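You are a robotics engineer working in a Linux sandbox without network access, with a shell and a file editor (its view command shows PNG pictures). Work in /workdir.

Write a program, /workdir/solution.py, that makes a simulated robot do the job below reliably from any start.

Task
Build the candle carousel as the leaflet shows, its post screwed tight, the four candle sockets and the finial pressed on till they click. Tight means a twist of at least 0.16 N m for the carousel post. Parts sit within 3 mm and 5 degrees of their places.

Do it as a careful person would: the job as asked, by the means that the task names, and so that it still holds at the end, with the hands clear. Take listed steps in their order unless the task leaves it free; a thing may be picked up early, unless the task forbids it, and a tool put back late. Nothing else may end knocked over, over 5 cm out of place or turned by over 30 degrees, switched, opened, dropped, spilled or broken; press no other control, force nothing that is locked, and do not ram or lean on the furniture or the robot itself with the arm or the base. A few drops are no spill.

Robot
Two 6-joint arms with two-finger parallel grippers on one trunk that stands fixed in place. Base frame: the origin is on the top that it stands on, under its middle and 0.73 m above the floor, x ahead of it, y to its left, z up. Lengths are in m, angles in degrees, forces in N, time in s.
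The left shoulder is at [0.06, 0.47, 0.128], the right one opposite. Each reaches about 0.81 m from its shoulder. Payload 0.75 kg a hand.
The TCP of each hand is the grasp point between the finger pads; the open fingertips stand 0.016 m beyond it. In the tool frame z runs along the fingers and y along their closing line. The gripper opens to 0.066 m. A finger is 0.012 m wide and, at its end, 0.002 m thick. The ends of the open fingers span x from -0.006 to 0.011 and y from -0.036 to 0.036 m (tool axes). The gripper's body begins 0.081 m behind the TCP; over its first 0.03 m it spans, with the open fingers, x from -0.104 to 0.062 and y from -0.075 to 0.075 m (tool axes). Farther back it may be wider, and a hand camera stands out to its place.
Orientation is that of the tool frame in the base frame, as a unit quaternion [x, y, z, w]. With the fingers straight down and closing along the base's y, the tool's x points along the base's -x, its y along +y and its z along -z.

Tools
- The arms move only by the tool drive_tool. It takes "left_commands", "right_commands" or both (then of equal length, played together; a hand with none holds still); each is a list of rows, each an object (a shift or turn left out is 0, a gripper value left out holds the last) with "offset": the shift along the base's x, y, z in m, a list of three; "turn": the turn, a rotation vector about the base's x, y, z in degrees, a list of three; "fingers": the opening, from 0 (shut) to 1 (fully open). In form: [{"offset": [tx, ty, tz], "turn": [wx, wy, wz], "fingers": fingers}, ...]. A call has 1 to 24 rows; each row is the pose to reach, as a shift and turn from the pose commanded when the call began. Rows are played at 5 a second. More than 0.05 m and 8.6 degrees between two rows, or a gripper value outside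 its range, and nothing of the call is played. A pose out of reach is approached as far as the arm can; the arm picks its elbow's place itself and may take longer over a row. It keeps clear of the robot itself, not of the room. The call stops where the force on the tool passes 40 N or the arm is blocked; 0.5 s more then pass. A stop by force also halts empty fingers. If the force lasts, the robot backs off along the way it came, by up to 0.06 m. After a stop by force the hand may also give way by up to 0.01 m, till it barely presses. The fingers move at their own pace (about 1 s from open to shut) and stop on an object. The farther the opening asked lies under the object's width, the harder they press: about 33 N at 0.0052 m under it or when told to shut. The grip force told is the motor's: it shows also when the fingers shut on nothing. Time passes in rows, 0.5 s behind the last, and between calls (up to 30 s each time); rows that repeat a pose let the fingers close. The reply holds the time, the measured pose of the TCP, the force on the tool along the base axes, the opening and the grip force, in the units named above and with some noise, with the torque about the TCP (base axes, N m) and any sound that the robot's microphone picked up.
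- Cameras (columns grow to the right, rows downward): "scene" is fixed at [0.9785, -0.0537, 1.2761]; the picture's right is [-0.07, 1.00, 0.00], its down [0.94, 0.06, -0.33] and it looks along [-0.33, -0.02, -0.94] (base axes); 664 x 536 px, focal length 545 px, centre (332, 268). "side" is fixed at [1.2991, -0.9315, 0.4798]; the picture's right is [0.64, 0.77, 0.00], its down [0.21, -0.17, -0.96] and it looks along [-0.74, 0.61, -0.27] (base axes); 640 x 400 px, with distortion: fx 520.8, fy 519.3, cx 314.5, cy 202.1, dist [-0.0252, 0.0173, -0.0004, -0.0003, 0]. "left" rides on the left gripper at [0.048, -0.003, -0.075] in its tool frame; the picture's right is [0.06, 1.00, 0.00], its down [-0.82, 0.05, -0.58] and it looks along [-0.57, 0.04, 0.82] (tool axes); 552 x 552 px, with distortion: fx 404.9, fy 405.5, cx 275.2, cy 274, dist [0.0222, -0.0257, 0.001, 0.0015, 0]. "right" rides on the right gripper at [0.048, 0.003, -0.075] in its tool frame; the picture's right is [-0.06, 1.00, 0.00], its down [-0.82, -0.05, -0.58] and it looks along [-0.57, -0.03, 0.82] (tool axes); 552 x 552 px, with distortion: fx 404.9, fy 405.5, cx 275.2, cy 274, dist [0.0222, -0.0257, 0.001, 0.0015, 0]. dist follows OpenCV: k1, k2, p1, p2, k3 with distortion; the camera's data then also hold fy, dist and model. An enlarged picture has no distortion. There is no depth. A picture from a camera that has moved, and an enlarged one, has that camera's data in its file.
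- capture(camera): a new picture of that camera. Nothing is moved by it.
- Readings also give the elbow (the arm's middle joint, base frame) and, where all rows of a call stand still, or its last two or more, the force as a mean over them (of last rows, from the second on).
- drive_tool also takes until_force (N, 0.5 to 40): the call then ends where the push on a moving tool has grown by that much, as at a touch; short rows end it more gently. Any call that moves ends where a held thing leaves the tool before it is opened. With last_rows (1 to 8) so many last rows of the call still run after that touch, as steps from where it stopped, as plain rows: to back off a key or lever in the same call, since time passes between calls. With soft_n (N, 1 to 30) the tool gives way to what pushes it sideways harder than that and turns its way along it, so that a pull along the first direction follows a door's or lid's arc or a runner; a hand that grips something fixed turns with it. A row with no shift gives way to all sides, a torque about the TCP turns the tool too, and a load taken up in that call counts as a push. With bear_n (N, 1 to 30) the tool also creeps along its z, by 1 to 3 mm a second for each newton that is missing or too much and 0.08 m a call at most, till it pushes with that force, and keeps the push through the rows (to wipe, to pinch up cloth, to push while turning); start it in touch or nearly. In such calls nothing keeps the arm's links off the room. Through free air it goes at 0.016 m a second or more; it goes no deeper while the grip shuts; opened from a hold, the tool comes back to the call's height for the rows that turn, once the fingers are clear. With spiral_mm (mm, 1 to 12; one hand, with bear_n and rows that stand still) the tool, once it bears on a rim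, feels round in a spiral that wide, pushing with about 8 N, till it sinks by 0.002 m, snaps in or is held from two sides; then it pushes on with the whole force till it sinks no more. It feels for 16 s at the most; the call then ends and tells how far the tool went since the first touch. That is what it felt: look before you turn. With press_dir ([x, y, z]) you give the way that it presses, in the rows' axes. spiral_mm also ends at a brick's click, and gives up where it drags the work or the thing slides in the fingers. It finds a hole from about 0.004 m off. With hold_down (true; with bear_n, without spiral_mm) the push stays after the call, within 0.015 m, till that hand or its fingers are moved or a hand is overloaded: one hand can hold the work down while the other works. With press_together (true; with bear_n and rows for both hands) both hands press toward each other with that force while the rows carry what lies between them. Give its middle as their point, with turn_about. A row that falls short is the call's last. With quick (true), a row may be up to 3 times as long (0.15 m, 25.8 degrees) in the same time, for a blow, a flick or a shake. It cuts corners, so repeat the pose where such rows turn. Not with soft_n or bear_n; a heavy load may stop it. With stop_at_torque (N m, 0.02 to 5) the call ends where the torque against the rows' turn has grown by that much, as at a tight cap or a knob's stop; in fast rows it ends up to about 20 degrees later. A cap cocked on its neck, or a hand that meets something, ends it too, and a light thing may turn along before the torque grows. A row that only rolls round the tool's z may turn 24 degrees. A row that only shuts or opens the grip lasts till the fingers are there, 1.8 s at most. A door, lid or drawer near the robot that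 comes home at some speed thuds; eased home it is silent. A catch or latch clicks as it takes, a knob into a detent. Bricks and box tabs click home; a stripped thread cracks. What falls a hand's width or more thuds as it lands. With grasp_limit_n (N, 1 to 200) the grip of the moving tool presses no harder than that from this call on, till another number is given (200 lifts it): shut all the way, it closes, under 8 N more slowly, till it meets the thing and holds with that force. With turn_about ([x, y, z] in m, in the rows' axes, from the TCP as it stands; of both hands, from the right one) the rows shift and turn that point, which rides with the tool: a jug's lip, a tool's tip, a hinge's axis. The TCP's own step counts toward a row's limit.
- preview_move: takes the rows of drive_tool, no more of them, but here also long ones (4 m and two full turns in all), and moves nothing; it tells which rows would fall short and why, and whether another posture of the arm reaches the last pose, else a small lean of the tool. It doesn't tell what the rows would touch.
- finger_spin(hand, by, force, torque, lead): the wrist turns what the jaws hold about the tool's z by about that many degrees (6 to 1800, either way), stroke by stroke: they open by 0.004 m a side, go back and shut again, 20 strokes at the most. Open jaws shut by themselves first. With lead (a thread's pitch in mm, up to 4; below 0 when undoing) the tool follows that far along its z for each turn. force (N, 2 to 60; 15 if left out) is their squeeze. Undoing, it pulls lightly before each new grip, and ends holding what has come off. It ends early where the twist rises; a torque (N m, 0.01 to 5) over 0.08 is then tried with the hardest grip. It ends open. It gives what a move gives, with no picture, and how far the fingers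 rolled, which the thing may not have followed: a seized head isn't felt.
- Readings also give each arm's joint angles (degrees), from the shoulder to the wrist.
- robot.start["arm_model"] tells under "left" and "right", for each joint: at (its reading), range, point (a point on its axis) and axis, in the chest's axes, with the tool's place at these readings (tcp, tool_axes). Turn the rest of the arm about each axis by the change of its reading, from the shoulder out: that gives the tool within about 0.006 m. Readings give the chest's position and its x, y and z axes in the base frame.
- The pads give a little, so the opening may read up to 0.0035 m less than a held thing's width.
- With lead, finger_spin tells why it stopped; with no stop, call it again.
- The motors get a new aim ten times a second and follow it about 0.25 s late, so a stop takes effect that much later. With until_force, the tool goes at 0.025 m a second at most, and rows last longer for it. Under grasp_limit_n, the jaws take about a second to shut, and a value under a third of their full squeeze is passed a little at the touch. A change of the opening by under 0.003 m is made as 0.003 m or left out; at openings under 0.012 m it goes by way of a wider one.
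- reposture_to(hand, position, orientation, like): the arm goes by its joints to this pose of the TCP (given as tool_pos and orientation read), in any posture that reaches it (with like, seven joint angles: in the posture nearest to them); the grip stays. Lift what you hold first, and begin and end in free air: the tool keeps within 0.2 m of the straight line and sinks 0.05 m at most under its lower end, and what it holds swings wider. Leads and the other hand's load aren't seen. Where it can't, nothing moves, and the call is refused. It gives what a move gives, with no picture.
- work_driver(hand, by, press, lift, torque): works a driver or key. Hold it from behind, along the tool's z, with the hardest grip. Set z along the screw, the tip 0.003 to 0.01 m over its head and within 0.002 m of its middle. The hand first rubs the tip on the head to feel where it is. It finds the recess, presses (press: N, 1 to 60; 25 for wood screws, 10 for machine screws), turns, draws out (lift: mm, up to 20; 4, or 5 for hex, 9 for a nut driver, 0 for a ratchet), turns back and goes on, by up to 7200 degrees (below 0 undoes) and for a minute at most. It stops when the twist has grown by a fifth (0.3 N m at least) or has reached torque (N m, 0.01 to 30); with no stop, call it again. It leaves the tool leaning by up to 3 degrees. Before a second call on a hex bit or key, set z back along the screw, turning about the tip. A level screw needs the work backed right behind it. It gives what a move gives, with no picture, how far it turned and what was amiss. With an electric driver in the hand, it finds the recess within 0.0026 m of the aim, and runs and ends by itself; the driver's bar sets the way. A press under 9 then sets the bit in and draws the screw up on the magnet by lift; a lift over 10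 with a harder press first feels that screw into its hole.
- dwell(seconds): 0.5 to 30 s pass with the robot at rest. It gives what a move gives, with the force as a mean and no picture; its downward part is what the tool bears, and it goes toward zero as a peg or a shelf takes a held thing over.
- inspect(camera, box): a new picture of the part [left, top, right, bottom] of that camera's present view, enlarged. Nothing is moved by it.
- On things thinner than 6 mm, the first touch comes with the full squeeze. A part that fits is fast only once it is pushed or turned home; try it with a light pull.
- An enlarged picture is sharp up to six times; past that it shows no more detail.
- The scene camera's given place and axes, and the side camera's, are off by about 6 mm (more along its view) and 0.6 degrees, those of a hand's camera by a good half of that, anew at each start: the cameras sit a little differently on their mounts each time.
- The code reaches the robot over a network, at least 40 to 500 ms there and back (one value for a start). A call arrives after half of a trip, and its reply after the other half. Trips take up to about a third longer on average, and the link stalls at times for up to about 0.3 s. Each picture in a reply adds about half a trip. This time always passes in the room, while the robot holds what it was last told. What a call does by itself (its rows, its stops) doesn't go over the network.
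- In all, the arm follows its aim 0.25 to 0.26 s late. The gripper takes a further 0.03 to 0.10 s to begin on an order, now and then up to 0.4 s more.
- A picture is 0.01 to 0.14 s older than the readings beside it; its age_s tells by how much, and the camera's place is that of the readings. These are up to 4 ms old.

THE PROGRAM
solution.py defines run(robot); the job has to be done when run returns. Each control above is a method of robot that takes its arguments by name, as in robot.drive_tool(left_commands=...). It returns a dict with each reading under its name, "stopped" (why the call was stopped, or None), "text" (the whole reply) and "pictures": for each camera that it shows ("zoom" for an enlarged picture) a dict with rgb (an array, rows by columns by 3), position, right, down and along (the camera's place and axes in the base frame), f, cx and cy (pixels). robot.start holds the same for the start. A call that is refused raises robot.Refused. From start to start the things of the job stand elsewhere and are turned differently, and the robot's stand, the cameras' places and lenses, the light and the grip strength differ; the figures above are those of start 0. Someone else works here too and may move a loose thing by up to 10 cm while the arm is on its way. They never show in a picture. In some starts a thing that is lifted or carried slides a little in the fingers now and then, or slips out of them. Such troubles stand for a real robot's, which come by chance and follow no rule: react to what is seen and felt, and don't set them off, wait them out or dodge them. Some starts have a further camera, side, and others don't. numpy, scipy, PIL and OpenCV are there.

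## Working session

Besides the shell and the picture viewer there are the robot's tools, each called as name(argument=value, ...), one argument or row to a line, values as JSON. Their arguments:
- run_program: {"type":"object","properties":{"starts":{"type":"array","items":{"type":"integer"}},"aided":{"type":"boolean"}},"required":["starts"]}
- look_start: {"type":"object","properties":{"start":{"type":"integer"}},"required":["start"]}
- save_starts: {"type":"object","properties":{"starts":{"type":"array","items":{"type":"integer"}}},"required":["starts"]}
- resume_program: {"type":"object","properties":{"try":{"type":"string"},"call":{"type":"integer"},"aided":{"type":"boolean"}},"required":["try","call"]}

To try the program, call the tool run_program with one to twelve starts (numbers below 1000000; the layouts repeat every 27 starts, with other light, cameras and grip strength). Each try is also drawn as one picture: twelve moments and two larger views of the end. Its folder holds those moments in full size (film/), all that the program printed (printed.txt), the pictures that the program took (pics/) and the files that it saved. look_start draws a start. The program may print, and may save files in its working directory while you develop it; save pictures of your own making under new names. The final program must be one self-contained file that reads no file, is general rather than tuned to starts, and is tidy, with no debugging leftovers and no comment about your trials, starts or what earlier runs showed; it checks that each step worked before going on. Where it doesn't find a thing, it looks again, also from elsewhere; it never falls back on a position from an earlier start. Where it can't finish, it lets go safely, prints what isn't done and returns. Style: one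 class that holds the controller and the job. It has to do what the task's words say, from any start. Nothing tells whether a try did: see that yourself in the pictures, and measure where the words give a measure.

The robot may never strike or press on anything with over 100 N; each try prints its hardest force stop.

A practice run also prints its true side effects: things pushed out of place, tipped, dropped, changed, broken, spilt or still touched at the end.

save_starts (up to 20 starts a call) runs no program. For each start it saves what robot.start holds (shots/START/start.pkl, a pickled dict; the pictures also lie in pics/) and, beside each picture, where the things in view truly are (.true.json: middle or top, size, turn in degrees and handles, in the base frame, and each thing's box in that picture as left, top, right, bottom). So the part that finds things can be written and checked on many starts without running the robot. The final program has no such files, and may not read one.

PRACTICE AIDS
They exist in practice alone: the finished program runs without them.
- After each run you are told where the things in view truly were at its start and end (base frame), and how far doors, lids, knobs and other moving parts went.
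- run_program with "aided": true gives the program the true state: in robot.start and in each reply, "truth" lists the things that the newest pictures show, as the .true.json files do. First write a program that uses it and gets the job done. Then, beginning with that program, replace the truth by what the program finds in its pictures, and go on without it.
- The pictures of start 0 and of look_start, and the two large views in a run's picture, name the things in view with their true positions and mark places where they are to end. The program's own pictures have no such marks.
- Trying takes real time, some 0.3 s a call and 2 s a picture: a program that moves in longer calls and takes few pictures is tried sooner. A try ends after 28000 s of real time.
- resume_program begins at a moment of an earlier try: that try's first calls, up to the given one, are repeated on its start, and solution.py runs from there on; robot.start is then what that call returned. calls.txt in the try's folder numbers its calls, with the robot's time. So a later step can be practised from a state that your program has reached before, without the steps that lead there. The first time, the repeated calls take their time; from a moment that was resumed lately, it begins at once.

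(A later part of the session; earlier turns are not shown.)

run_program(
  starts=[103,106,109,112,116,119,121,123,126,131],
  aided=false,
)

```text
start 103: the program ran to its end; ended at 2062 s after 1321 calls; force stops 0; side effects: none; picture: runs/045_start103/film.png
truly, at the start (base frame, m): carousel base middle [0.466, 0.041, 0.013], turned -62.0 degrees; carousel candle middle [0.641, -0.335, 0.04], turned 90.0 degrees; carousel candle middle [0.597, -0.335, 0.04], turned 90.0 degrees; carousel candle middle [0.553, -0.335, 0.04], turned 90.0 degrees; carousel candle middle [0.509, -0.335, 0.04], turned 90.0 degrees; carousel turntable middle [0.623, 0.333, 0.066], turned 170.0 degrees; choir figure middle [0.401, -0.38, 0.021], turned -24.0 degrees; choir figure middle [0.399, -0.266, 0.031], turned -13.0 degrees; choir figure middle [0.527, -0.25, 0.031], turned -117.0 degrees; carousel fan wheel middle [0.413, 0.431, 0.023], turned 81.0 degrees; carousel post middle [0.415, -0.17, 0.086], turned 90.0 degrees; candle socket middle [0.466, -0.282, 0.023], turned -68.0 degrees; candle socket middle [0.629, -0.173, 0.023], turned 113.0 degrees; candle socket middle [0.474, -0.219, 0.023], turned 121.0 degrees; candle socket middle [0.52, -0.144, 0.023], turned 62.0 degrees; carousel finial middle [0.691, 0.465, 0.008], turned -34.0 degrees
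truly, at the end (base frame, m): carousel base middle [0.464, 0.038, 0.013], turned -62.0 degrees; carousel candle middle [0.389, 0.06, 0.057], turned 140.0 degrees; carousel candle middle [0.539, 0.016, 0.057], turned 165.0 degrees; carousel candle middle [0.486, 0.112, 0.057], turned 154.0 degrees; carousel candle middle [0.441, -0.037, 0.057], turned 130.0 degrees; carousel turntable middle [0.464, 0.038, 0.086], turned 152.0 degrees; choir figure middle [0.484, 0.074, 0.058], turned -40.0 degrees; choir figure middle [0.486, 0.002, 0.058], turned -1.0 degrees; choir figure middle [0.422, 0.036, 0.058], turned -100.0 degrees; carousel fan wheel middle [0.464, 0.037, 0.143], turned 40.0 degrees; carousel post middle [0.464, 0.038, 0.092], turned 79.0 degrees; candle socket middle [0.441, -0.037, 0.029], turned -47.0 degrees; candle socket middle [0.538, 0.016, 0.029], turned 121.0 degrees; candle socket middle [0.486, 0.113, 0.029], turned -116.0 degrees; candle socket middle [0.389, 0.06, 0.029], turned 95.0 degrees; carousel finial middle [0.464, 0.038, 0.174], turned 155.0 degrees
Setback: the socket is not where it was
The carousel is built.

start 106: the program ran to its end; ended at 2294 s after 1372 calls; force stops 0; side effects: none; picture: runs/045_start106/film.png
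truly, at the start (base frame, m): carousel base middle [0.471, -0.014, 0.013], turned 73.0 degrees; carousel candle middle [0.641, -0.435, 0.04], turned 90.0 degrees; carousel candle middle [0.597, -0.435, 0.04], turned 90.0 degrees; carousel candle middle [0.553, -0.435, 0.04], turned 90.0 degrees; carousel candle middle [0.509, -0.435, 0.04], turned 90.0 degrees; carousel turntable middle [0.663, 0.352, 0.066], turned 37.0 degrees; choir figure middle [0.48, -0.511, 0.008], turned 8.0 degrees; choir figure middle [0.466, -0.412, 0.031], turned 27.0 degrees; choir figure middle [0.469, -0.191, 0.021], turned 95.0 degrees; carousel fan wheel middle [0.432, 0.318, 0.023], turned 167.0 degrees; carousel post middle [0.415, -0.27, 0.086], turned 90.0 degrees; candle socket middle [0.64, -0.36, 0.023], turned 90.0 degrees; candle socket middle [0.64, -0.285, 0.023], turned 90.0 degrees; candle socket middle [0.461, -0.281, 0.023], turned -64.0 degrees; candle socket middle [0.513, -0.365, 0.023], turned -151.0 degrees; carousel finial middle [0.692, 0.247, 0.008], turned 26.0 degrees
truly, at the end (base frame, m): carousel base middle [0.47, -0.015, 0.013], turned 74.0 degrees; carousel candle middle [0.432, 0.054, 0.057], turned 116.0 degrees; carousel candle middle [0.401, -0.053, 0.057], turned 140.0 degrees; carousel candle middle [0.538, 0.023, 0.057], turned 156.0 degrees; carousel candle middle [0.507, -0.083, 0.057], turned 130.0 degrees; carousel turntable middle [0.47, -0.015, 0.086], turned 16.0 degrees; choir figure middle [0.499, 0.016, 0.058], turned -69.0 degrees; choir figure middle [0.482, -0.055, 0.058], turned 60.0 degrees; choir figure middle [0.429, -0.004, 0.058], turned 107.0 degrees; carousel fan wheel middle [0.47, -0.015, 0.143], turned -119.0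 degrees; carousel post middle [0.47, -0.015, 0.092], turned 98.0 degrees; candle socket middle [0.507, -0.083, 0.029], turned 122.0 degrees; candle socket middle [0.432, 0.054, 0.029], turned 94.0 degrees; candle socket middle [0.538, 0.023, 0.029], turned -63.0 degrees; candle socket middle [0.401, -0.052, 0.029], turned -119.0 degrees; carousel finial middle [0.47, -0.015, 0.174], turned 133.0 degrees
The carousel is built.

start 109: the program ran to its end; ended at 2209 s after 1501 calls; force stops 0; side effects: none; picture: runs/045_start109/film.png
truly, at the start (base frame, m): carousel base middle [0.482, 0.032, 0.013], turned 89.0 degrees; carousel candle middle [0.641, -0.335, 0.04], turned 90.0 degrees; carousel candle middle [0.597, -0.335, 0.04], turned 90.0 degrees; carousel candle middle [0.553, -0.335, 0.04], turned 90.0 degrees; carousel candle middle [0.509, -0.335, 0.04], turned 90.0 degrees; carousel turntable middle [0.605, 0.316, 0.066], turned 7.0 degrees; choir figure middle [0.547, -0.407, 0.008], turned -14.0 degrees; choir figure middle [0.399, -0.264, 0.031], turned 148.0 degrees; choir figure middle [0.522, -0.239, 0.031], turned 128.0 degrees; carousel fan wheel middle [0.384, 0.439, 0.023], turned 11.0 degrees; carousel post middle [0.415, -0.17, 0.086], turned 90.0 degrees; candle socket middle [0.465, -0.398, 0.013], turned 16.0 degrees; candle socket middle [0.471, -0.295, 0.023], turned 103.0 degrees; candle socket middle [0.495, -0.158, 0.023], turned -110.0 degrees; candle socket middle [0.593, -0.142, 0.023], turned 105.0 degrees; carousel finial middle [0.646, 0.502, 0.008], turned -112.0 degrees
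truly, at the end (base frame, m): carousel base middle [0.479, 0.031, 0.013], turned 88.0 degrees; carousel candle middle [0.427, 0.088, 0.057], turned 123.0 degrees; carousel candle middle [0.532, -0.026, 0.057], turned 131.0 degrees; carousel candle middle [0.537, 0.083, 0.057], turned 143.0 degrees; carousel candle middle [0.422, -0.022, 0.057], turned 128.0 degrees; carousel turntable middle [0.479, 0.03, 0.086], turned -27.0 degrees; choir figure middle [0.521, 0.032, 0.058], turned -108.0 degrees; choir figure middle [0.456, 0.065, 0.058], turned 46.0 degrees; choir figure middle [0.46, -0.008, 0.058], turned 153.0 degrees; carousel fan wheel middle [0.479, 0.03, 0.143], turned -62.0 degrees; carousel post middle [0.479, 0.031, 0.092], turned 74.0 degrees; candle socket middle [0.537, 0.084, 0.029], turned 75.0 degrees; candle socket middle [0.426, 0.088, 0.029], turned 114.0 degrees; candle socket middle [0.422, -0.022, 0.029], turned -81.0 degrees; candle socket middle [0.532, -0.027, 0.029], turned 99.0 degrees; carousel finial middle [0.479, 0.031, 0.174], turned 97.0 degrees
The carousel is built.

start 112: the program ran to its end; ended at 2335 s after 1352 calls; force stops 0; side effects: none; picture: runs/045_start112/film.png
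truly, at the start (base frame, m): carousel base middle [0.446, 0.077, 0.013], turned 105.0 degrees; carousel candle middle [0.649, -0.333, 0.04], turned 95.0 degrees; carousel candle middle [0.605, -0.337, 0.04], turned 95.0 degrees; carousel candle middle [0.561, -0.341, 0.04], turned 95.0 degrees; carousel candle middle [0.517, -0.345, 0.04], turned 95.0 degrees; carousel turntable middle [0.649, 0.336, 0.066], turned -19.0 degrees; choir figure middle [0.404, -0.288, 0.031], turned 78.0 degrees; choir figure middle [0.631, -0.391, 0.008], turned -173.0 degrees; choir figure middle [0.51, -0.248, 0.031], turned -130.0 degrees; carousel fan wheel middle [0.393, 0.397, 0.023], turned 48.0 degrees; carousel post middle [0.409, -0.189, 0.086], turned 95.0 degrees; candle socket middle [0.649, -0.214, 0.023], turned -124.0 degrees; candle socket middle [0.493, -0.295, 0.023], turned 89.0 degrees; candle socket middle [0.481, -0.199, 0.023], turned -149.0 degrees; candle socket middle [0.43, -0.09, 0.013], turned -161.0 degrees; carousel finial middle [0.583, 0.436, 0.018], turned -17.0 degrees
truly, at the end (base frame, m): carousel base middle [0.443, 0.076, 0.013], turned 105.0 degrees; carousel candle middle [0.375, 0.114, 0.057], turned 138.0 degrees; carousel candle middle [0.511, 0.038, 0.057], turned 136.0 degrees; carousel candle middle [0.481, 0.144, 0.057], turned 171.0 degrees; carousel candle middle [0.404, 0.009, 0.057], turned 129.0 degrees; carousel turntable middle [0.443, 0.077, 0.086], turned -51.0 degrees; choir figure middle [0.482, 0.062, 0.058], turned 13.0 degrees; choir figure middle [0.437, 0.119, 0.058], turned 71.0 degrees; choir figure middle [0.41, 0.051, 0.058], turned -113.0 degrees; carousel fan wheel middle [0.443, 0.076, 0.143], turned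 11.0 degrees; carousel post middle [0.443, 0.076, 0.092], turned 98.0 degrees; candle socket middle [0.375, 0.115, 0.03], turned -94.0 degrees; candle socket middle [0.405, 0.008, 0.029], turned 121.0 degrees; candle socket middle [0.481, 0.144, 0.029], turned -107.0 degrees; candle socket middle [0.511, 0.038, 0.029], turned -152.0 degrees; carousel finial middle [0.443, 0.076, 0.174], turned 44.0 degrees
Setback: the socket is not where it was
The carousel is built.

start 116: the program ran to its end; ended at 2020 s after 1300 calls; force stops 0; side effects: none; picture: runs/045_start116/film.png
truly, at the start (base frame, m): carousel base middle [0.494, 0.081, 0.013], turned -180.0 degrees; carousel candle middle [0.641, -0.335, 0.04], turned 90.0 degrees; carousel candle middle [0.597, -0.335, 0.04], turned 90.0 degrees; carousel candle middle [0.553, -0.335, 0.04], turned 90.0 degrees; carousel candle middle [0.509, -0.335, 0.04], turned 90.0 degrees; carousel turntable middle [0.643, 0.303, 0.066], turned 93.0 degrees; choir figure middle [0.392, -0.281, 0.031], turned 34.0 degrees; choir figure middle [0.456, -0.29, 0.031], turned 3.0 degrees; choir figure middle [0.477, -0.253, 0.031], turned -165.0 degrees; carousel fan wheel middle [0.46, 0.402, 0.023], turned -12.0 degrees; carousel post middle [0.415, -0.17, 0.086], turned 90.0 degrees; candle socket middle [0.531, -0.401, 0.013], turned -49.0 degrees; candle socket middle [0.458, -0.355, 0.023], turned -117.0 degrees; candle socket middle [0.6, -0.224, 0.023], turned -91.0 degrees; candle socket middle [0.523, -0.178, 0.023], turned 35.0 degrees; carousel finial middle [0.637, 0.405, 0.018], turned 19.0 degrees
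truly, at the end (base frame, m): carousel base middle [0.492, 0.077, 0.013], turned -179.0 degrees; carousel candle middle [0.438, 0.021, 0.057], turned 133.0 degrees; carousel candle middle [0.548, 0.023, 0.057], turned 138.0 degrees; carousel candle middle [0.436, 0.131, 0.057], turned 43.0 degrees; carousel candle middle [0.546, 0.133, 0.057], turned 138.0 degrees; carousel turntable middle [0.492, 0.077, 0.086], turned 68.0 degrees; choir figure middle [0.487, 0.119, 0.058], turned 72.0 degrees; choir figure middle [0.531, 0.061, 0.058], turned 161.0 degrees; choir figure middle [0.459, 0.051, 0.058], turned -167.0 degrees; carousel fan wheel middle [0.492, 0.077, 0.143], turned -52.0 degrees; carousel post middle [0.492, 0.077, 0.092], turned -12.0 degrees; candle socket middle [0.546, 0.133, 0.029], turned -83.0 degrees; candle socket middle [0.436, 0.131, 0.029], turned 177.0 degrees; candle socket middle [0.548, 0.023, 0.029], turned -64.0 degrees; candle socket middle [0.438, 0.021, 0.029], turned 53.0 degrees; carousel finial middle [0.492, 0.077, 0.174], turned 124.0 degrees
Setback: the socket has not clicked home
The carousel is built.

start 119: the program ran to its end; ended at 2380 s after 1329 calls; force stops 0; side effects: none; picture: runs/045_start119/film.png
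truly, at the start (base frame, m): carousel base middle [0.477, -0.019, 0.013], turned -21.0 degrees; carousel candle middle [0.645, -0.445, 0.04], turned 89.0 degrees; carousel candle middle [0.601, -0.444, 0.04], turned 89.0 degrees; carousel candle middle [0.557, -0.443, 0.04], turned 89.0 degrees; carousel candle middle [0.513, -0.443, 0.04], turned 89.0 degrees; carousel turntable middle [0.651, 0.217, 0.066], turned 158.0 degrees; choir figure middle [0.402, -0.323, 0.031], turned -81.0 degrees; choir figure middle [0.466, -0.466, 0.031], turned -37.0 degrees; choir figure middle [0.44, -0.313, 0.031], turned -88.0 degrees; carousel fan wheel middle [0.445, 0.358, 0.023], turned 50.0 degrees; carousel post middle [0.422, -0.276, 0.086], turned 89.0 degrees; candle socket middle [0.398, -0.369, 0.023], turned 10.0 degrees; candle socket middle [0.647, -0.295, 0.023], turned 89.0 degrees; candle socket middle [0.447, -0.187, 0.013], turned 35.0 degrees; candle socket middle [0.495, -0.295, 0.023], turned -92.0 degrees; carousel finial middle [0.708, 0.325, 0.008], turned 149.0 degrees
truly, at the end (base frame, m): carousel base middle [0.473, -0.017, 0.013], turned -22.0 degrees; carousel candle middle [0.503, -0.089, 0.057], turned 120.0 degrees; carousel candle middle [0.401, -0.047, 0.057], turned 144.0 degrees; carousel candle middle [0.444, 0.055, 0.057], turned 143.0 degrees; carousel candle middle [0.545, 0.012, 0.057], turned 140.0 degrees; carousel turntable middle [0.473, -0.017, 0.086], turned 125.0 degrees; choir figure middle [0.507, 0.007, 0.058], turned -40.0 degrees; choir figure middle [0.435, 0.001, 0.058], turned -17.0 degrees; choir figure middle [0.477, -0.059, 0.058], turned -53.0 degrees; carousel fan wheel middle [0.473, -0.017, 0.143],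 turned 48.0 degrees; carousel post middle [0.473, -0.017, 0.092], turned 95.0 degrees; candle socket middle [0.444, 0.055, 0.029], turned 76.0 degrees; candle socket middle [0.545, 0.013, 0.029], turned 79.0 degrees; candle socket middle [0.401, -0.047, 0.029], turned 37.0 degrees; candle socket middle [0.503, -0.089, 0.029], turned -67.0 degrees; carousel finial middle [0.473, -0.017, 0.174], turned -27.0 degrees
Setback: the socket is not where it was
The carousel is built.

start 121: the program ran to its end; ended at 2061 s after 1343 calls; force stops 0; side effects: none; picture: runs/045_start121/film.png
truly, at the start (base frame, m): carousel base middle [0.476, 0.065, 0.013], turned 28.0 degrees; carousel candle middle [0.641, -0.335, 0.04], turned 90.0 degrees; carousel candle middle [0.597, -0.335, 0.04], turned 90.0 degrees; carousel candle middle [0.553, -0.335, 0.04], turned 90.0 degrees; carousel candle middle [0.509, -0.335, 0.04], turned 90.0 degrees; carousel turntable middle [0.651, 0.338, 0.066], turned -95.0 degrees; choir figure middle [0.575, -0.394, 0.008], turned 179.0 degrees; choir figure middle [0.569, -0.303, 0.031], turned 96.0 degrees; choir figure middle [0.561, -0.153, 0.031], turned 108.0 degrees; carousel fan wheel middle [0.423, 0.416, 0.023], turned -120.0 degrees; carousel post middle [0.415, -0.17, 0.086], turned 90.0 degrees; candle socket middle [0.459, -0.306, 0.023], turned -2.0 degrees; candle socket middle [0.609, -0.296, 0.023], turned -167.0 degrees; candle socket middle [0.448, -0.237, 0.023], turned -178.0 degrees; candle socket middle [0.467, -0.169, 0.023], turned 34.0 degrees; carousel finial middle [0.685, 0.47, 0.018], turned -111.0 degrees
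truly, at the end (base frame, m): carousel base middle [0.474, 0.064, 0.013], turned 28.0 degrees; carousel candle middle [0.45, -0.01, 0.057], turned 125.0 degrees; carousel candle middle [0.4, 0.087, 0.057], turned 136.0 degrees; carousel candle middle [0.548, 0.04, 0.057], turned 31.0 degrees; carousel candle middle [0.498, 0.139, 0.057], turned 153.0 degrees; carousel turntable middle [0.474, 0.064, 0.086], turned -120.0 degrees; choir figure middle [0.511, 0.085, 0.058], turned 66.0 degrees; choir figure middle [0.438, 0.086, 0.058], turned -154.0 degrees; choir figure middle [0.474, 0.022, 0.058], turned 120.0 degrees; carousel fan wheel middle [0.474, 0.064, 0.143], turned -141.0 degrees; carousel post middle [0.474, 0.064, 0.092], turned 66.0 degrees; candle socket middle [0.451, -0.011, 0.029], turned 35.0 degrees; candle socket middle [0.497, 0.138, 0.029], turned -127.0 degrees; candle socket middle [0.4, 0.087, 0.029], turned -168.0 degrees; candle socket middle [0.548, 0.04, 0.029], turned -61.0 degrees; carousel finial middle [0.474, 0.064, 0.174], turned 146.0 degrees
The carousel is built.

start 123: the program ran to its end; ended at 2091 s after 1325 calls; force stops 0; side effects: none; picture: runs/045_start123/film.png
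truly, at the start (base frame, m): carousel base middle [0.458, 0.054, 0.013], turned -92.0 degrees; carousel candle middle [0.641, -0.335, 0.04], turned 90.0 degrees; carousel candle middle [0.597, -0.335, 0.04], turned 90.0 degrees; carousel candle middle [0.553, -0.335, 0.04], turned 90.0 degrees; carousel candle middle [0.509, -0.335, 0.04], turned 90.0 degrees; carousel turntable middle [0.641, 0.352, 0.066], turned 22.0 degrees; choir figure middle [0.45, -0.307, 0.031], turned 128.0 degrees; choir figure middle [0.663, -0.256, 0.031], turned -111.0 degrees; choir figure middle [0.47, -0.173, 0.031], turned 13.0 degrees; carousel fan wheel middle [0.401, 0.449, 0.023], turned -122.0 degrees; carousel post middle [0.415, -0.17, 0.086], turned 90.0 degrees; candle socket middle [0.424, -0.4, 0.013], turned -134.0 degrees; candle socket middle [0.543, -0.279, 0.023], turned 100.0 degrees; candle socket middle [0.495, -0.221, 0.023], turned -43.0 degrees; candle socket middle [0.432, -0.105, 0.013], turned 128.0 degrees; carousel finial middle [0.555, 0.469, 0.018], turned -151.0 degrees
truly, at the end (base frame, m): carousel base middle [0.458, 0.054, 0.013], turned -93.0 degrees; carousel candle middle [0.404, 0.111, 0.057], turned 107.0 degrees; carousel candle middle [0.511, -0.003, 0.057], turned 122.0 degrees; carousel candle middle [0.515, 0.106, 0.057], turned 133.0 degrees; carousel candle middle [0.4, 0.001, 0.057], turned 127.0 degrees; carousel turntable middle [0.457, 0.054, 0.086], turned -24.0 degrees; choir figure middle [0.499, 0.058, 0.058], turned -35.0 degrees; choir figure middle [0.433, 0.088, 0.058], turned -62.0 degrees; choir figure middle [0.44, 0.015, 0.058], turned 27.0 degrees; carousel fan wheel middle [0.458, 0.053, 0.143], turned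 -179.0 degrees; carousel post middle [0.458, 0.054, 0.092], turned 94.0 degrees; candle socket middle [0.405, 0.111, 0.029], turned -67.0 degrees; candle socket middle [0.4, 0.001, 0.029], turned 144.0 degrees; candle socket middle [0.51, -0.004, 0.029], turned -29.0 degrees; candle socket middle [0.515, 0.106, 0.029], turned 139.0 degrees; carousel finial middle [0.458, 0.054, 0.174], turned -149.0 degrees
The carousel is built.

start 126: the program ran to its end; ended at 2509 s after 1337 calls; force stops 0; side effects: none; picture: runs/045_start126/film.png
truly, at the start (base frame, m): carousel base middle [0.469, -0.051, 0.013], turned 109.0 degrees; carousel candle middle [0.641, -0.435, 0.04], turned 90.0 degrees; carousel candle middle [0.597, -0.435, 0.04], turned 90.0 degrees; carousel candle middle [0.553, -0.435, 0.04], turned 90.0 degrees; carousel candle middle [0.509, -0.435, 0.04], turned 90.0 degrees; carousel turntable middle [0.662, 0.235, 0.066], turned 139.0 degrees; choir figure middle [0.385, -0.377, 0.031], turned -111.0 degrees; choir figure middle [0.383, -0.439, 0.031], turned 37.0 degrees; choir figure middle [0.467, -0.281, 0.031], turned 114.0 degrees; carousel fan wheel middle [0.428, 0.321, 0.023], turned -154.0 degrees; carousel post middle [0.415, -0.27, 0.086], turned 90.0 degrees; candle socket middle [0.645, -0.39, 0.023], turned -120.0 degrees; candle socket middle [0.647, -0.31, 0.023], turned -153.0 degrees; candle socket middle [0.478, -0.328, 0.023], turned -59.0 degrees; candle socket middle [0.503, -0.212, 0.013], turned 158.0 degrees; carousel finial middle [0.648, 0.37, 0.018], turned -76.0 degrees
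truly, at the end (base frame, m): carousel base middle [0.467, -0.052, 0.013], turned 109.0 degrees; carousel candle middle [0.537, -0.087, 0.057], turned 148.0 degrees; carousel candle middle [0.397, -0.017, 0.057], turned 140.0 degrees; carousel candle middle [0.501, 0.018, 0.057], turned 154.0 degrees; carousel candle middle [0.432, -0.122, 0.057], turned 126.0 degrees; carousel turntable middle [0.467, -0.052, 0.086], turned 109.0 degrees; choir figure middle [0.435, -0.024, 0.058], turned -118.0 degrees; choir figure middle [0.507, -0.038, 0.058], turned -60.0 degrees; choir figure middle [0.46, -0.093, 0.058], turned 133.0 degrees; carousel fan wheel middle [0.467, -0.052, 0.143], turned -67.0 degrees; carousel post middle [0.467, -0.052, 0.092], turned 88.0 degrees; candle socket middle [0.501, 0.018, 0.029], turned -69.0 degrees; candle socket middle [0.537, -0.087, 0.029], turned -127.0 degrees; candle socket middle [0.432, -0.122, 0.029], turned -20.0 degrees; candle socket middle [0.397, -0.018, 0.029], turned -177.0 degrees; carousel finial middle [0.467, -0.052, 0.174], turned 119.0 degrees
The carousel is built.

start 131: the program ran to its end; ended at 2403 s after 1379 calls; force stops 0; side effects: none; picture: runs/045_start131/film.png
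truly, at the start (base frame, m): carousel base middle [0.491, 0.071, 0.013], turned -84.0 degrees; carousel candle middle [0.633, -0.347, 0.04], turned 87.0 degrees; carousel candle middle [0.59, -0.345, 0.04], turned 87.0 degrees; carousel candle middle [0.546, -0.342, 0.04], turned 87.0 degrees; carousel candle middle [0.502, -0.34, 0.04], turned 87.0 degrees; carousel turntable middle [0.647, 0.322, 0.066], turned -62.0 degrees; choir figure middle [0.476, -0.292, 0.031], turned 150.0 degrees; choir figure middle [0.554, -0.377, 0.031], turned -32.0 degrees; choir figure middle [0.501, -0.148, 0.031], turned -83.0 degrees; carousel fan wheel middle [0.39, 0.408, 0.023], turned 45.0 degrees; carousel post middle [0.416, -0.171, 0.086], turned 87.0 degrees; candle socket middle [0.656, -0.257, 0.023], turned 121.0 degrees; candle socket middle [0.39, -0.369, 0.023], turned -49.0 degrees; candle socket middle [0.574, -0.235, 0.023], turned -122.0 degrees; candle socket middle [0.495, -0.192, 0.023], turned -66.0 degrees; carousel finial middle [0.517, 0.458, 0.018], turned 96.0 degrees
truly, at the end (base frame, m): carousel base middle [0.49, 0.07, 0.013], turned -85.0 degrees; carousel candle middle [0.55, 0.019, 0.057], turned 122.0 degrees; carousel candle middle [0.44, 0.01, 0.057], turned 122.0 degrees; carousel candle middle [0.431, 0.12, 0.057], turned 31.0 degrees; carousel candle middle [0.541, 0.129, 0.057], turned 152.0 degrees; carousel turntable middle [0.491, 0.07, 0.086], turned -109.0 degrees; choir figure middle [0.451, 0.084, 0.058], turned 151.0 degrees; choir figure middle [0.523, 0.096, 0.058], turned -94.0 degrees; choir figure middle [0.499, 0.028, 0.058], turned -70.0 degrees; carousel fan wheel middle [0.49, 0.07, 0.143], turned 14.0 degrees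; carousel post middle [0.49, 0.07, 0.092], turned 61.0 degrees; candle socket middle [0.55, 0.019, 0.029], turned 149.0 degrees; candle socket middle [0.541, 0.129, 0.029], turned -10.0 degrees; candle socket middle [0.431, 0.12, 0.029], turned -108.0 degrees; candle socket middle [0.44, 0.01, 0.029], turned -49.0 degrees; carousel finial middle [0.49, 0.07, 0.174], turned 124.0 degrees
Setback: a place is out of reach
The carousel is built.
```

```bash
cd /workdir; ls runs/045_start103 runs/045_start103/film; for s in 103 106 109 112 116 119 121 123 126 131; do echo "== $s"; cat runs/045_start$s/printed.txt; done; head -5 runs/045_start103/calls.txt
```

```text
runs/045_start103:
calls.txt
film
film.png
pics
printed.txt
solution.py

runs/045_start103/film:
00_0s.png
01_92s.png
02_166s.png
03_306s.png
04_452s.png
05_744s.png
06_924s.png
07_1167s.png
08_1389s.png
09_1715s.png
10_1893s.png
11_2062s.png
== 103
Setback: the socket is not where it was
The carousel is built.
== 106
The carousel is built.
== 109
The carousel is built.
== 112
Setback: the socket is not where it was
The carousel is built.
== 116
Setback: the socket has not clicked home
The carousel is built.
== 119
Setback: the socket is not where it was
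The carousel is built.
== 121
The carousel is built.
== 123
The carousel is built.
== 126
The carousel is built.
== 131
Setback: a place is out of reach
The carousel is built.
1 5.4 s drive_tool
2 6.4 s drive_tool
3 9.8 s drive_tool
4 9.9 s capture
5 10.2 s inspect
```

View /workdir/runs/045_start116/film.png

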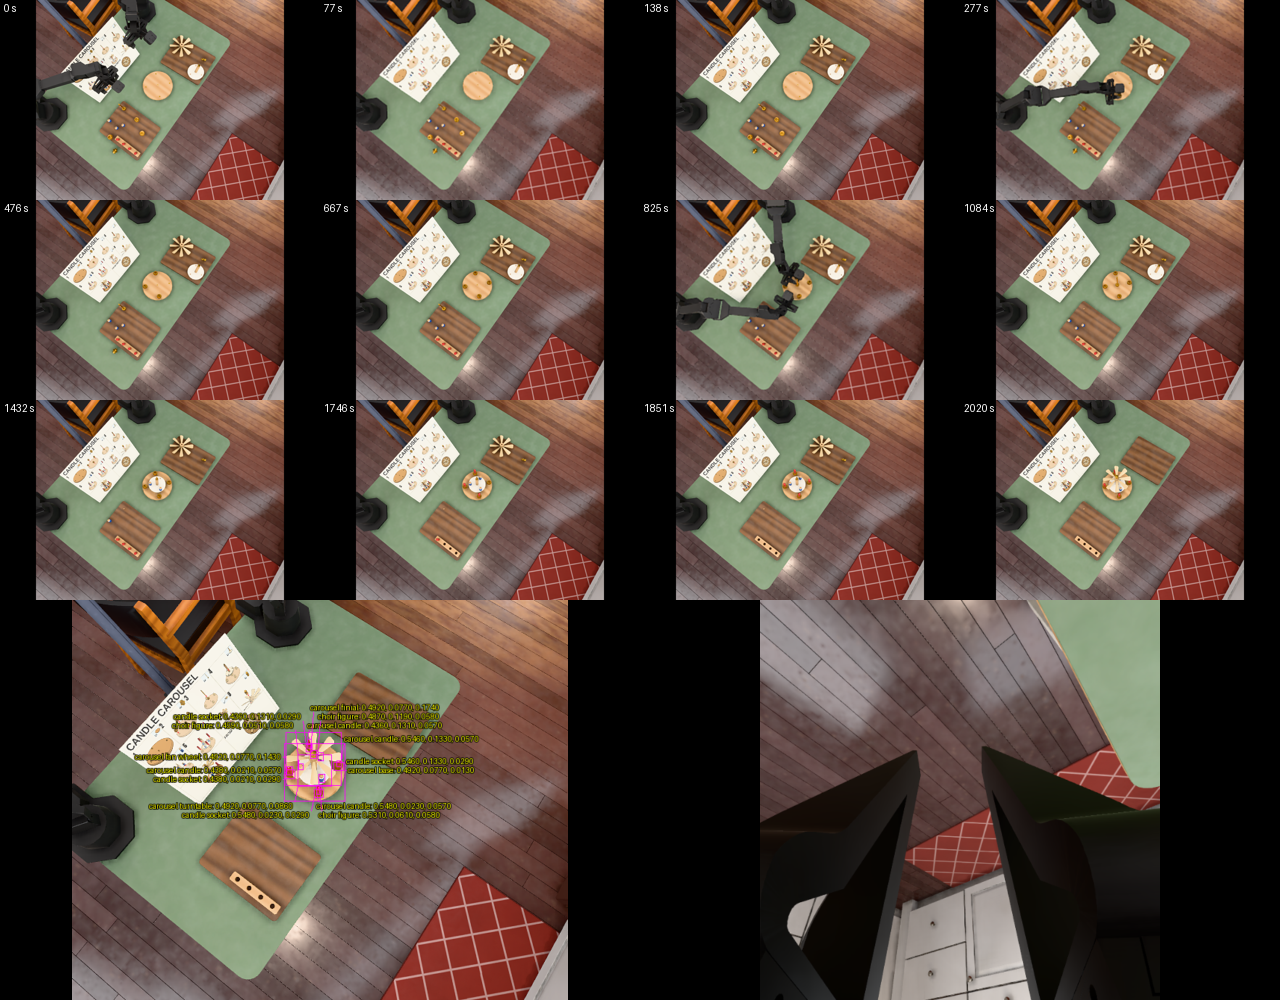

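```bash
cd /workdir; grep -n "def " solution.py | sed -n '95,200p'; ls runs/045_start112/pics | wc -l; ls runs/045_start112/pics | tail -12
```

```text
1072:def find_spots(room):
1090:def find_stops(shape, room, lying):
1098:def plan_carry(part, seats, room, lying):
1115:def lookouts(side, target, slack_at, count):
1140:def sight_base(view, pose, others, search):
1154:def solve_calibration(samples, base, eye):
1159:    def unpack(unknowns):
1163:    def misfit(unknowns):
1192:def torques(slopes, lever, weight):
1197:def lag_terms(side, joints, ways, push=0.0):
1213:    def __init__(self, robot):
1227:    def bodies(self):
1233:    def other(self, arm):
1238:    def update(self, arm):
1246:    def note(self, reply):
1259:    def drive(self, arm, commands):
1279:    def follow(self, arm, postures, pace=0.03, push=0.0, free=True):
1292:    def learn_lag(self, arm, aim, ways):
1305:    def move(self, arm, tool, tolerance=2 * MM, pace=0.012):
1318:    def lower(self, arm, tool, step=2.5 * MM):
1327:    def bear_down(self, arm, tool, pushes):
1334:    def relax(self, arm):
1338:    def set_fingers(self, arm, opening):
1343:    def slack_for(self, arm, least=FAR):
1347:        def slack_at(joints):
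1352:    def travel(self, arm, joints):
1359:    def park(self, arm):
1369:    def take_turn(self, side):
1374:    def withdraw(self, arm):
1389:    def hand_view(self, arm):
1395:    def scene_view(self, points=None):
1410:    def calibrate(self):
1415:        def sight(sample, search):
1420:        def solve():
1450:    def measure(self, arm, doubts, search=0.0, scene=True):
1473:    def pick(self, hold):
1496:    def check_grip(self, arm):
1506:    def hold_at(self, arm, goal):
1511:    def tool_for(self, arm, pose, near):
1516:    def bring(self, arm, goal):
1531:    def release(self, arm):
1537:    def set_down(self, arm, stop):
1543:    def put_aside(self, arm):
1556:    def let_go(self, arm):
1568:    def clear_hands(self):
1591:    def choose(self, shape):
1615:    def anchor(self, seat):
1619:    def line_up(self, arm, seat, near, aside):
1637:    def insert(self, arm, seat):
1658:    def inspect_seat(self, arm, seat):
1674:    def vacate(self, seat):
1680:    def press(self, seat):
1710:    def check_pressed(self, arm, seat):
1722:    def take_post(self, post, grips, opening, enough):
1745:    def orbit(self, arm, hub, grip, start, end, push):
1751:    def stroke(self, post, sweep, stages):
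1769:    def screw(self, post):
1782:    def tighten(self, post):
1797:    def track_base(self, whole):
1821:    def searches(self, whole, shapes):
1840:    def shortage(self, shape, unseen=()):
1845:    def survey(self):
1881:    def advance(self, seat):
1897:    def build(self):
1921:    def report(self):
1937:def run(robot):
844
970_right.json
970_right.png
973_right.json
973_right.png
983_right.json
983_right.png
984_zoom.json
984_zoom.png
988_right.json
988_right.png
989_zoom.json
989_zoom.png
```

```bash
cd /workdir; cat dev/p8.py
```

```text
    # ------------------------------------------------------------------------ handling

    def pick(self, hold):
        """Takes up a part; gives the arm that holds it."""
        arm, part = self.take_turn(hold.side), hold.body
        width = part.shape.grip[1]
        planned = inverse(part.pose) @ hold.tool
        self.set_fingers(arm, width + GAPE)
        self.travel(arm, posture(arm.side, backed_off(hold.tool, STAND_OFF)))
        view = self.measure(arm, {part: doubt(6, 4, 4, 4)}, 0.012, scene=False)[0]
        if part.match < 0.55:
            self.loose.remove(part)
            self.loose += spot([view], [part.shape], self.ground, self.bodies())
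            raise Setback(f"the {part.shape.name} is not where it was")
        self.move(arm, backed_off(part.pose @ planned, 0.022))
        self.measure(arm, {part: doubt(1, 1, 1, 3)}, scene=False)
        self.move(arm, part.pose @ planned, 0.8 * MM, 0.006)
        self.set_fingers(arm, 0.0)
        if not -6 * MM < arm.opening - width < 3 * MM:
            raise Setback(f"the fingers missed the {part.shape.name}")
        arm.held, arm.grip = part, frame(about_z(bearing(planned[:3, 1]) - np.pi / 2)) @ hold.grip
        self.move(arm, shifted(arm.tool, UP * LIFT), 4 * MM, 0.006)
        self.check_grip(arm)
        return arm

    def check_grip(self, arm):
        """Finds how the held part sits in the fingers: it may have slid, or swung about their closing line."""
        part = arm.held
        around = np.vstack([apply(part.pose, part.shape.cloud[::5]) + offset for offset in ring(0.015, 0.0, 4)])
        found = find_held(self.hand_view(arm), self.scene_view(around), part, arm.tool, self.bodies())
        if arm.opening < EMPTY or found.match < 0.4:
            raise Setback(f"the {part.shape.name} slipped")
        arm.grip, part.match = inverse(found.pose) @ arm.tool, found.match
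        self.update(arm)

    def hold_at(self, arm, goal):
        """The best way for an arm to have its part at a goal with the grip that it has, or None."""
        room = make_room([*self.bodies(), goal], self.ground)
        return best_hold(arm.side, arm.grip, goal, goal.shape.grip[1] + GAPE, goal.depth + HOVER, room)

    def tool_for(self, arm, pose, near):
        """The tool's pose, turned like another one, that puts the held part on a pose whatever its spin."""
        part = near @ inverse(arm.grip)
        return frame(swing(part[:3, 2], pose[:3, 2]) @ part[:3, :3], pose[:3, 3]) @ arm.grip

    def bring(self, arm, goal):
        """Carries the held part to just above a goal; gives the tool's pose at the goal."""
        for _ in range(3):
            hold, grip = self.hold_at(arm, goal), arm.grip
            if hold is None:
                break
            above = posture(arm.side, shifted(hold.tool, UP * (goal.depth + HOVER)))
            self.travel(arm, lifted(arm.side, above, hold.tool[2, 3] + goal.depth + 0.025))
            self.check_grip(arm)
            if norm(difference(arm.grip, grip) / doubt(3, 3, 4, 90)) < 1.5:
                tool = self.tool_for(arm, goal.pose, hold.tool)
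                self.move(arm, shifted(tool, UP * (goal.depth + 0.008)))
                return tool
        raise Setback(f"the {goal.shape.name} cannot be put there as it is held")

    def release(self, arm):
        self.relax(arm)
        self.set_fingers(arm, arm.held.shape.grip[1] + GAPE)
        arm.held = None
        self.move(arm, backed_off(arm.tool, STAND_OFF), 5 * MM, 0.006)

    def set_down(self, arm, stop):
        self.lower(arm, shifted(self.bring(arm, stop), -UP * 2 * MM))
        part = arm.held
        self.release(arm)
        self.measure(arm, {part: HELD}, 0.006, scene=False)

    def put_aside(self, arm):
        """Lifts the held part clear of whatever it is on, and sets it down on a free place."""
        part, room = arm.held, make_room(self.bodies(), self.ground)
        rise = next((rise for rise in np.arange(0, 0.17, 0.01)
                     if slack(room, [Body(part.shape, shifted(part.pose, UP * rise))]) > 5 * MM), 0.0)
        self.move(arm, shifted(arm.tool, UP * rise), 4 * MM, 0.006)
        for lying in (False, True)[:len(part.shape.tilts)]:
            holds = list(filter(None, (self.hold_at(arm, stop) for stop in find_stops(part.shape, room, lying))))
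            if holds:
                self.set_down(arm, min(holds, key=lambda hold: hold.cost).body)
                return
        raise Setback(f"the {part.shape.name} cannot be set down as it is held")

    def let_go(self, arm):
        """Lowers the held part, just as it hangs, onto the nearest free place."""
        part = arm.held
        places = find_spots(make_room(self.bodies(), self.ground))
        place = min(places, key=lambda place: norm(place - SHOULDERS[arm.side]))
        tool = shifted(arm.tool, place - np.r_[middle_of(part)[:2], apply(part.pose, part.shape.cloud)[:, 2].min()])
        above = backward(arm.side, shifted(tool, UP * 0.04))
        if above is not None:
            self.travel(arm, above)
        self.lower(arm, shifted(arm.tool, -UP * (arm.tool[2, 3] - tool[2, 3])), 5 * MM)
        self.release(arm)

    def clear_hands(self):
        """Lets go of everything and takes both arms out of the way."""
        for arm in self.arms.values():
            if arm.held and arm.opening < EMPTY:
                self.loose.remove(arm.held)
                arm.held = None
            if arm.held:
                arm.failures += 1
                if arm.failures < 3:
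                    self.put_aside(arm)
                else:
                    self.let_go(arm)
            elif arm.shut and arm.opening > EMPTY:
                self.relax(arm)
                self.set_fingers(arm, arm.opening + GAPE)
            arm.failures = 0
            if self.ground:
                self.withdraw(arm)
        for arm in self.arms.values():
            self.park(arm)

    # ------------------------------------------------------------------------ the steps of the leaflet

    def choose(self, shape):
        """The hold to pick up a loose part of a shape with, and the seat or the stop to take it to."""
        seats = [seat for seat in self.seats if seat.shape is shape and not seat.filled]
        parts = [part for part in self.loose if part.shape is shape]
        room = make_room(self.bodies(), self.ground)
        for seat in seats:
            way = [seat, Body(shape, shifted(seat.pose, UP * seat.depth))]
            seat.blockers = {part for part in self.loose if slack(make_room([part], self.ground), way) < 1 * MM}
            rest = [body for body in room.bodies if body not in seat.blockers]
            seat.holds = all_holds(seat, seat.depth + HOVER, make_room([*rest, seat], self.ground))
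        for leeway in (0.0, 2 * MM, 4 * MM):
            tight = make_room(room.bodies, self.ground, leeway)
            for part in parts:
                part.holds = all_holds(part, LIFT, tight, skews=(0, -15, 15, -30, 30))
                part.goals = [seat for seat in seats if seat.blockers <= {part}]
            plans = [(np.inf, None, None)] + [best_carry(part, seat) for part in parts for seat in part.goals]
            for lying in (False, True)[:len(shape.tilts)]:
                if min(plan[0] for plan in plans) > REGRASP * (1 + lying):
                    plans += [plan_carry(part, part.goals, room, lying) for part in parts if part.holds and part.goals]
            _, hold, goal = min(plans, key=lambda plan: plan[0])
            if hold:
                return hold, goal
        raise Setback(f"no {shape.name} can be reached and brought to its place")

    def anchor(self, seat):
        """The body by whose outline a seat is found."""
        return seat.host if seat.host.shape is TURNTABLE else self.base

    def line_up(self, arm, seat, near, aside):
        """Steers the held part to just over its seat by what the cameras show; gives the tool's pose at the seat."""
        anchor = self.anchor(seat)
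        doubts = {anchor: STEADY if anchor is self.base else doubt(0.5, 0.3, 0.3, 4), arm.held: HELD}
        for look in range(5):
            self.measure(arm, doubts, 0.0 if look else 0.004)
            if anchor.match < 0.45:
                raise Setback(f"the {anchor.shape.name} is not where it was")
            if arm.held.match < 0.58:
                self.check_grip(arm)
            tool = self.tool_for(arm, shifted(seat.pose, aside), near)
            above = shifted(tool, UP * (seat.depth + 3 * MM))
            error = difference(above, arm.tool)
            self.move(arm, above, 0.6 * MM)
            if look and norm(error * [1, 1, 0.3, 0.02, 0.02, 0.02]) < 1.5 * MM:
                break
        return tool

    def insert(self, arm, seat):
        """Puts the held part on its seat, as far as it goes without force; where it catches, the aim is varied."""
        part, near, clicks = arm.held, self.bring(arm, seat), self.clicks
        sight = about_z(bearing(seat.pose[:3, 3] - (near @ arm.mount)[:3, 3]))
        for ahead, across in ((0, 0), (1.4, 0), (-1.4, 0), (0, 1.2), (0, -1.2), (2.8, 0), (-2.8, 0)):
            tool = self.line_up(arm, seat, near, sight @ (ahead, across, 0) * MM)
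            self.lower(arm, tool)
            short = arm.tool[2, 3] - tool[2, 3]
            self.measure(arm, {self.anchor(seat): STEADY, part: HELD}, 0.003)
            sideways, height, _ = misplacement(seat, part.pose)
            if sideways < 3 * MM and max(height, short) < min(0.83 * seat.depth, 7 * MM):
                break
            self.move(arm, shifted(arm.tool, UP * (seat.depth + 5 * MM - height)), pace=0.006)
        else:
            raise Setback(f"the {seat.shape.name} does not go onto its seat")
        self.release(arm)
        self.loose.remove(part)
        seat.pose, seat.filled, seat.clicks, seat.presses = part.pose, True, clicks, 0
        self.inspect_seat(arm, seat)
        seat.done = seat.shape not in (*PRESSING, POST)

    def inspect_seat(self, arm, seat):
        """Measures a part on its seat.  One that sits wrong counts as loose again, unless it is fast."""
        anchor, expected, fastens = self.anchor(seat), seat.offset, seat.shape in (*PRESSING, POST)
        self.measure(arm, {anchor: STEADY, seat: doubt(1.5, 2, 3, 10)}, 0.004)
        sideways, height, tilt = misplacement(seat, seat.pose)
        sunk = height < 0.9 * seat.depth if fastens else height < 2.5 * MM and tilt < 4.5 * DEG
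        if min(anchor.match, seat.match) < 0.45:
            seat.offset = expected
            if fastens:
                raise Setback(f"the {seat.shape.name} is not seen on its seat")
        elif seat.fast or (sunk and sideways < 2.5 * MM):
            return
        self.loose.append(Body(seat.shape, seat.pose))
        self.vacate(seat)
        raise Setback(f"the {seat.shape.name} does not sit right")

    def vacate(self, seat):
        seat.offset, seat.filled, seat.fast, seat.done = seat.home, False, False, False
        for guest in self.seats:
            if guest.host is seat:
                self.vacate(guest)

    def press(self, seat):
        """Presses a part home till it clicks and stands straight, with a fingertip on its shoulder at either side."""
        height, width, point = PRESSING[seat.shape]
        home = Body(seat.shape, seat.home, seat.host)
        room = make_room([body for body in self.bodies() if body is not seat], self.ground)
        holds = [best_hold(side, grasp(height, lean, point), home, width + GAPE, 0.035, room)
                 for side in SHOULDERS for lean in range(10, 55, 5)]
        hold = min(filter(None, holds), key=lambda hold: hold.cost, default=None)
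        if hold is None:
            raise Setback(f"the {seat.shape.name} cannot be reached to press it")
        arm, planned = self.take_turn(hold.side), inverse(home.pose) @ hold.tool
        self.set_fingers(arm, width + GAPE)
        self.travel(arm, posture(arm.side, shifted(hold.tool, UP * 0.035)))
        self.inspect_seat(arm, seat)
        self.move(arm, shifted(home.pose @ planned, UP * 0.02), 1 * MM)
        self.measure(arm, {self.base: STEADY, seat: HELD}, scene=False)
        # The fingertips draw back a little as they bear down, and a part that leans is pressed on its high side.
        ahead = unit(hold.tool[:3, 2] * [1, 1, 0])
        tool = shifted(home.pose @ planned, ahead * np.clip(1 - 15 * ahead @ seat.pose[:3, 2], -0.5, 2.5) * MM)
        self.move(arm, shifted(tool, UP * 0.01), 0.7 * MM)
        self.set_fingers(arm, width)
        self.lower(arm, tool)
        seat.presses += 1
        rising = range(3, 28 if seat.presses > 1 else 24, 2)
        self.bear_down(arm, tool, itertools.takewhile(lambda _: self.clicks == seat.clicks, rising))
        self.bear_down(arm, tool, (10, 10, 4))
        self.set_fingers(arm, width + GAPE)
        self.move(arm, shifted(tool, UP * 0.03), 4 * MM, 0.006)
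        self.check_pressed(arm, seat)

    def check_pressed(self, arm, seat):
        """Settles whether a part is home: it has clicked or sinks no farther, and it stands straight."""
        seat.fast = self.clicks > seat.clicks
        self.inspect_seat(arm, seat)
        _, height, tilt = misplacement(seat, seat.pose)
        if height > 3 * MM:
            seat.fast, seat.clicks = False, self.clicks
        if (seat.fast and height < 2 * MM and tilt < 3 * DEG) or (seat.presses > 4 and height < 3 * MM):
            seat.offset, seat.done = seat.home, True
        elif not seat.fast:
            raise Setback(f"the {seat.shape.name} has not clicked home")

    def take_post(self, post, grips, opening, enough):
        """Puts one open hand round the post and the other one firmly on the base; gives the first one's sweep."""
        hub = frame(position=post.pose[:3, 3])
        sweeps = find_sweeps(hub, grips, opening, make_room(self.bodies(), self.ground), enough)
        for sweep in sorted(sweeps, key=lambda sweep: (sweep.side in self.twists, -sweep.merit)):
            if brace := best_brace(sweep, self.base, self.bodies(), self.ground):
                break
        else:
            raise Setback("the post cannot be reached to turn it")
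        arm, helper = self.take_turn(sweep.side), self.arms[brace.side]
        tool = frame(about_z(sweep.start)) @ sweep.grip
        self.set_fingers(arm, opening)
        self.travel(arm, posture(arm.side, backed_off(hub @ tool, 0.03)))
        self.inspect_seat(arm, post)
        self.move(arm, backed_off(shifted(tool, post.pose[:3, 3]), 0.008))
        self.set_fingers(helper, 0.0)
        self.travel(helper, posture(helper.side, shifted(brace.tool, UP * 0.02)))
        self.move(helper, brace.tool)
        self.lower(helper, shifted(brace.tool, -UP * 0.009))
        self.bear_down(helper, helper.tool, (5, 10, 15))
        sweep.centre = self.base.pose[:3, 3]
        return sweep

    def orbit(self, arm, hub, grip, start, end, push):
        """Swings the hand round the axis of a hub; gives the torque about that axis that the wrist ends with."""
        angles = np.linspace(start, end, int(abs(end - start) / (4 * DEG)) + 2)
        self.follow(arm, [posture(arm.side, hub @ frame(about_z(angle)) @ grip) for angle in angles], 0.01, push)
        return arm.torques[5] / arm.tool[2, 2]

    def stroke(self, post, sweep, stages):
        """Turns the post by one swing of the hand; gives the twist at each stage, less the wrist's friction."""
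        arm = self.arms[sweep.side]
        self.measure(arm, {self.base: doubt(6, 0.2, 0.1, 3)}, 0.004, scene=False)
        if norm(self.base.pose[:3, 3] - sweep.centre) > 8 * MM:
            raise Setback("the base has slid under the hand that holds it")
        self.measure(arm, {self.base: STEADY, post: doubt(0.5, 1, 0.5, 0.01)}, scene=False)
        hub, marks = frame(position=post.pose[:3, 3]), np.linspace(sweep.start, sweep.end, stages + 1)
        self.move(arm, hub @ frame(about_z(sweep.start)) @ sweep.grip, 0.8 * MM)
        self.set_fingers(arm, 0.0)
        if not 0 < sweep.opening - arm.opening < 15 * MM:
            raise Setback("the fingers missed the post")
        forth = [self.orbit(arm, hub, sweep.grip, *span, 2.0 / stages ** 2) for span in zip(marks, marks[1:])]
        self.relax(arm)
        self.set_fingers(arm, sweep.opening)
        back = [self.orbit(arm, hub, sweep.grip, *span, 0.0) for span in zip(marks[::-1], marks[-2::-1])]
        return list(np.add(forth, np.mean(back)))

    def screw(self, post):
        """Runs the post down its thread by the shaft, till the fingers slip on it."""
        sweep = self.take_post(post, [grasp(45 * MM, lean) for lean in (30, 35, 40, 45)], 18 * MM, 100 * DEG)
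        turns_left = 1.5
        for _ in range(40):
            self.stroke(post, sweep, 1)
            down = misplacement(post, post.pose)[1] < PITCH
            turns_left = turns_left - (sweep.start - sweep.end) / (2 * np.pi) if down else 1.5
            if turns_left < 0:
                post.offset, post.fast = post.home, True
                return
        raise Setback("the post does not go down its thread")

    def tighten(self, post):
        """Twists the post by its wide foot till the wrist feels that it is tight; if not, the other arm has a go."""
        sweep = self.take_post(post, [grasp(8.5 * MM, lean) for lean in (-42, -44)], 34 * MM, 45 * DEG)
        twists = []
        for _ in range(6):
            twists += self.stroke(post, sweep, 3)
            if len(twists) >= 12 and np.mean(twists[-9:]) >= TIGHT:
                break
        first, self.twists[sweep.side] = not self.twists, np.mean(twists[-9:])
        if first and self.twists[sweep.side] < TIGHT:
            raise Setback("the post does not feel tight yet")
        post.offset, post.done = post.home, True
```

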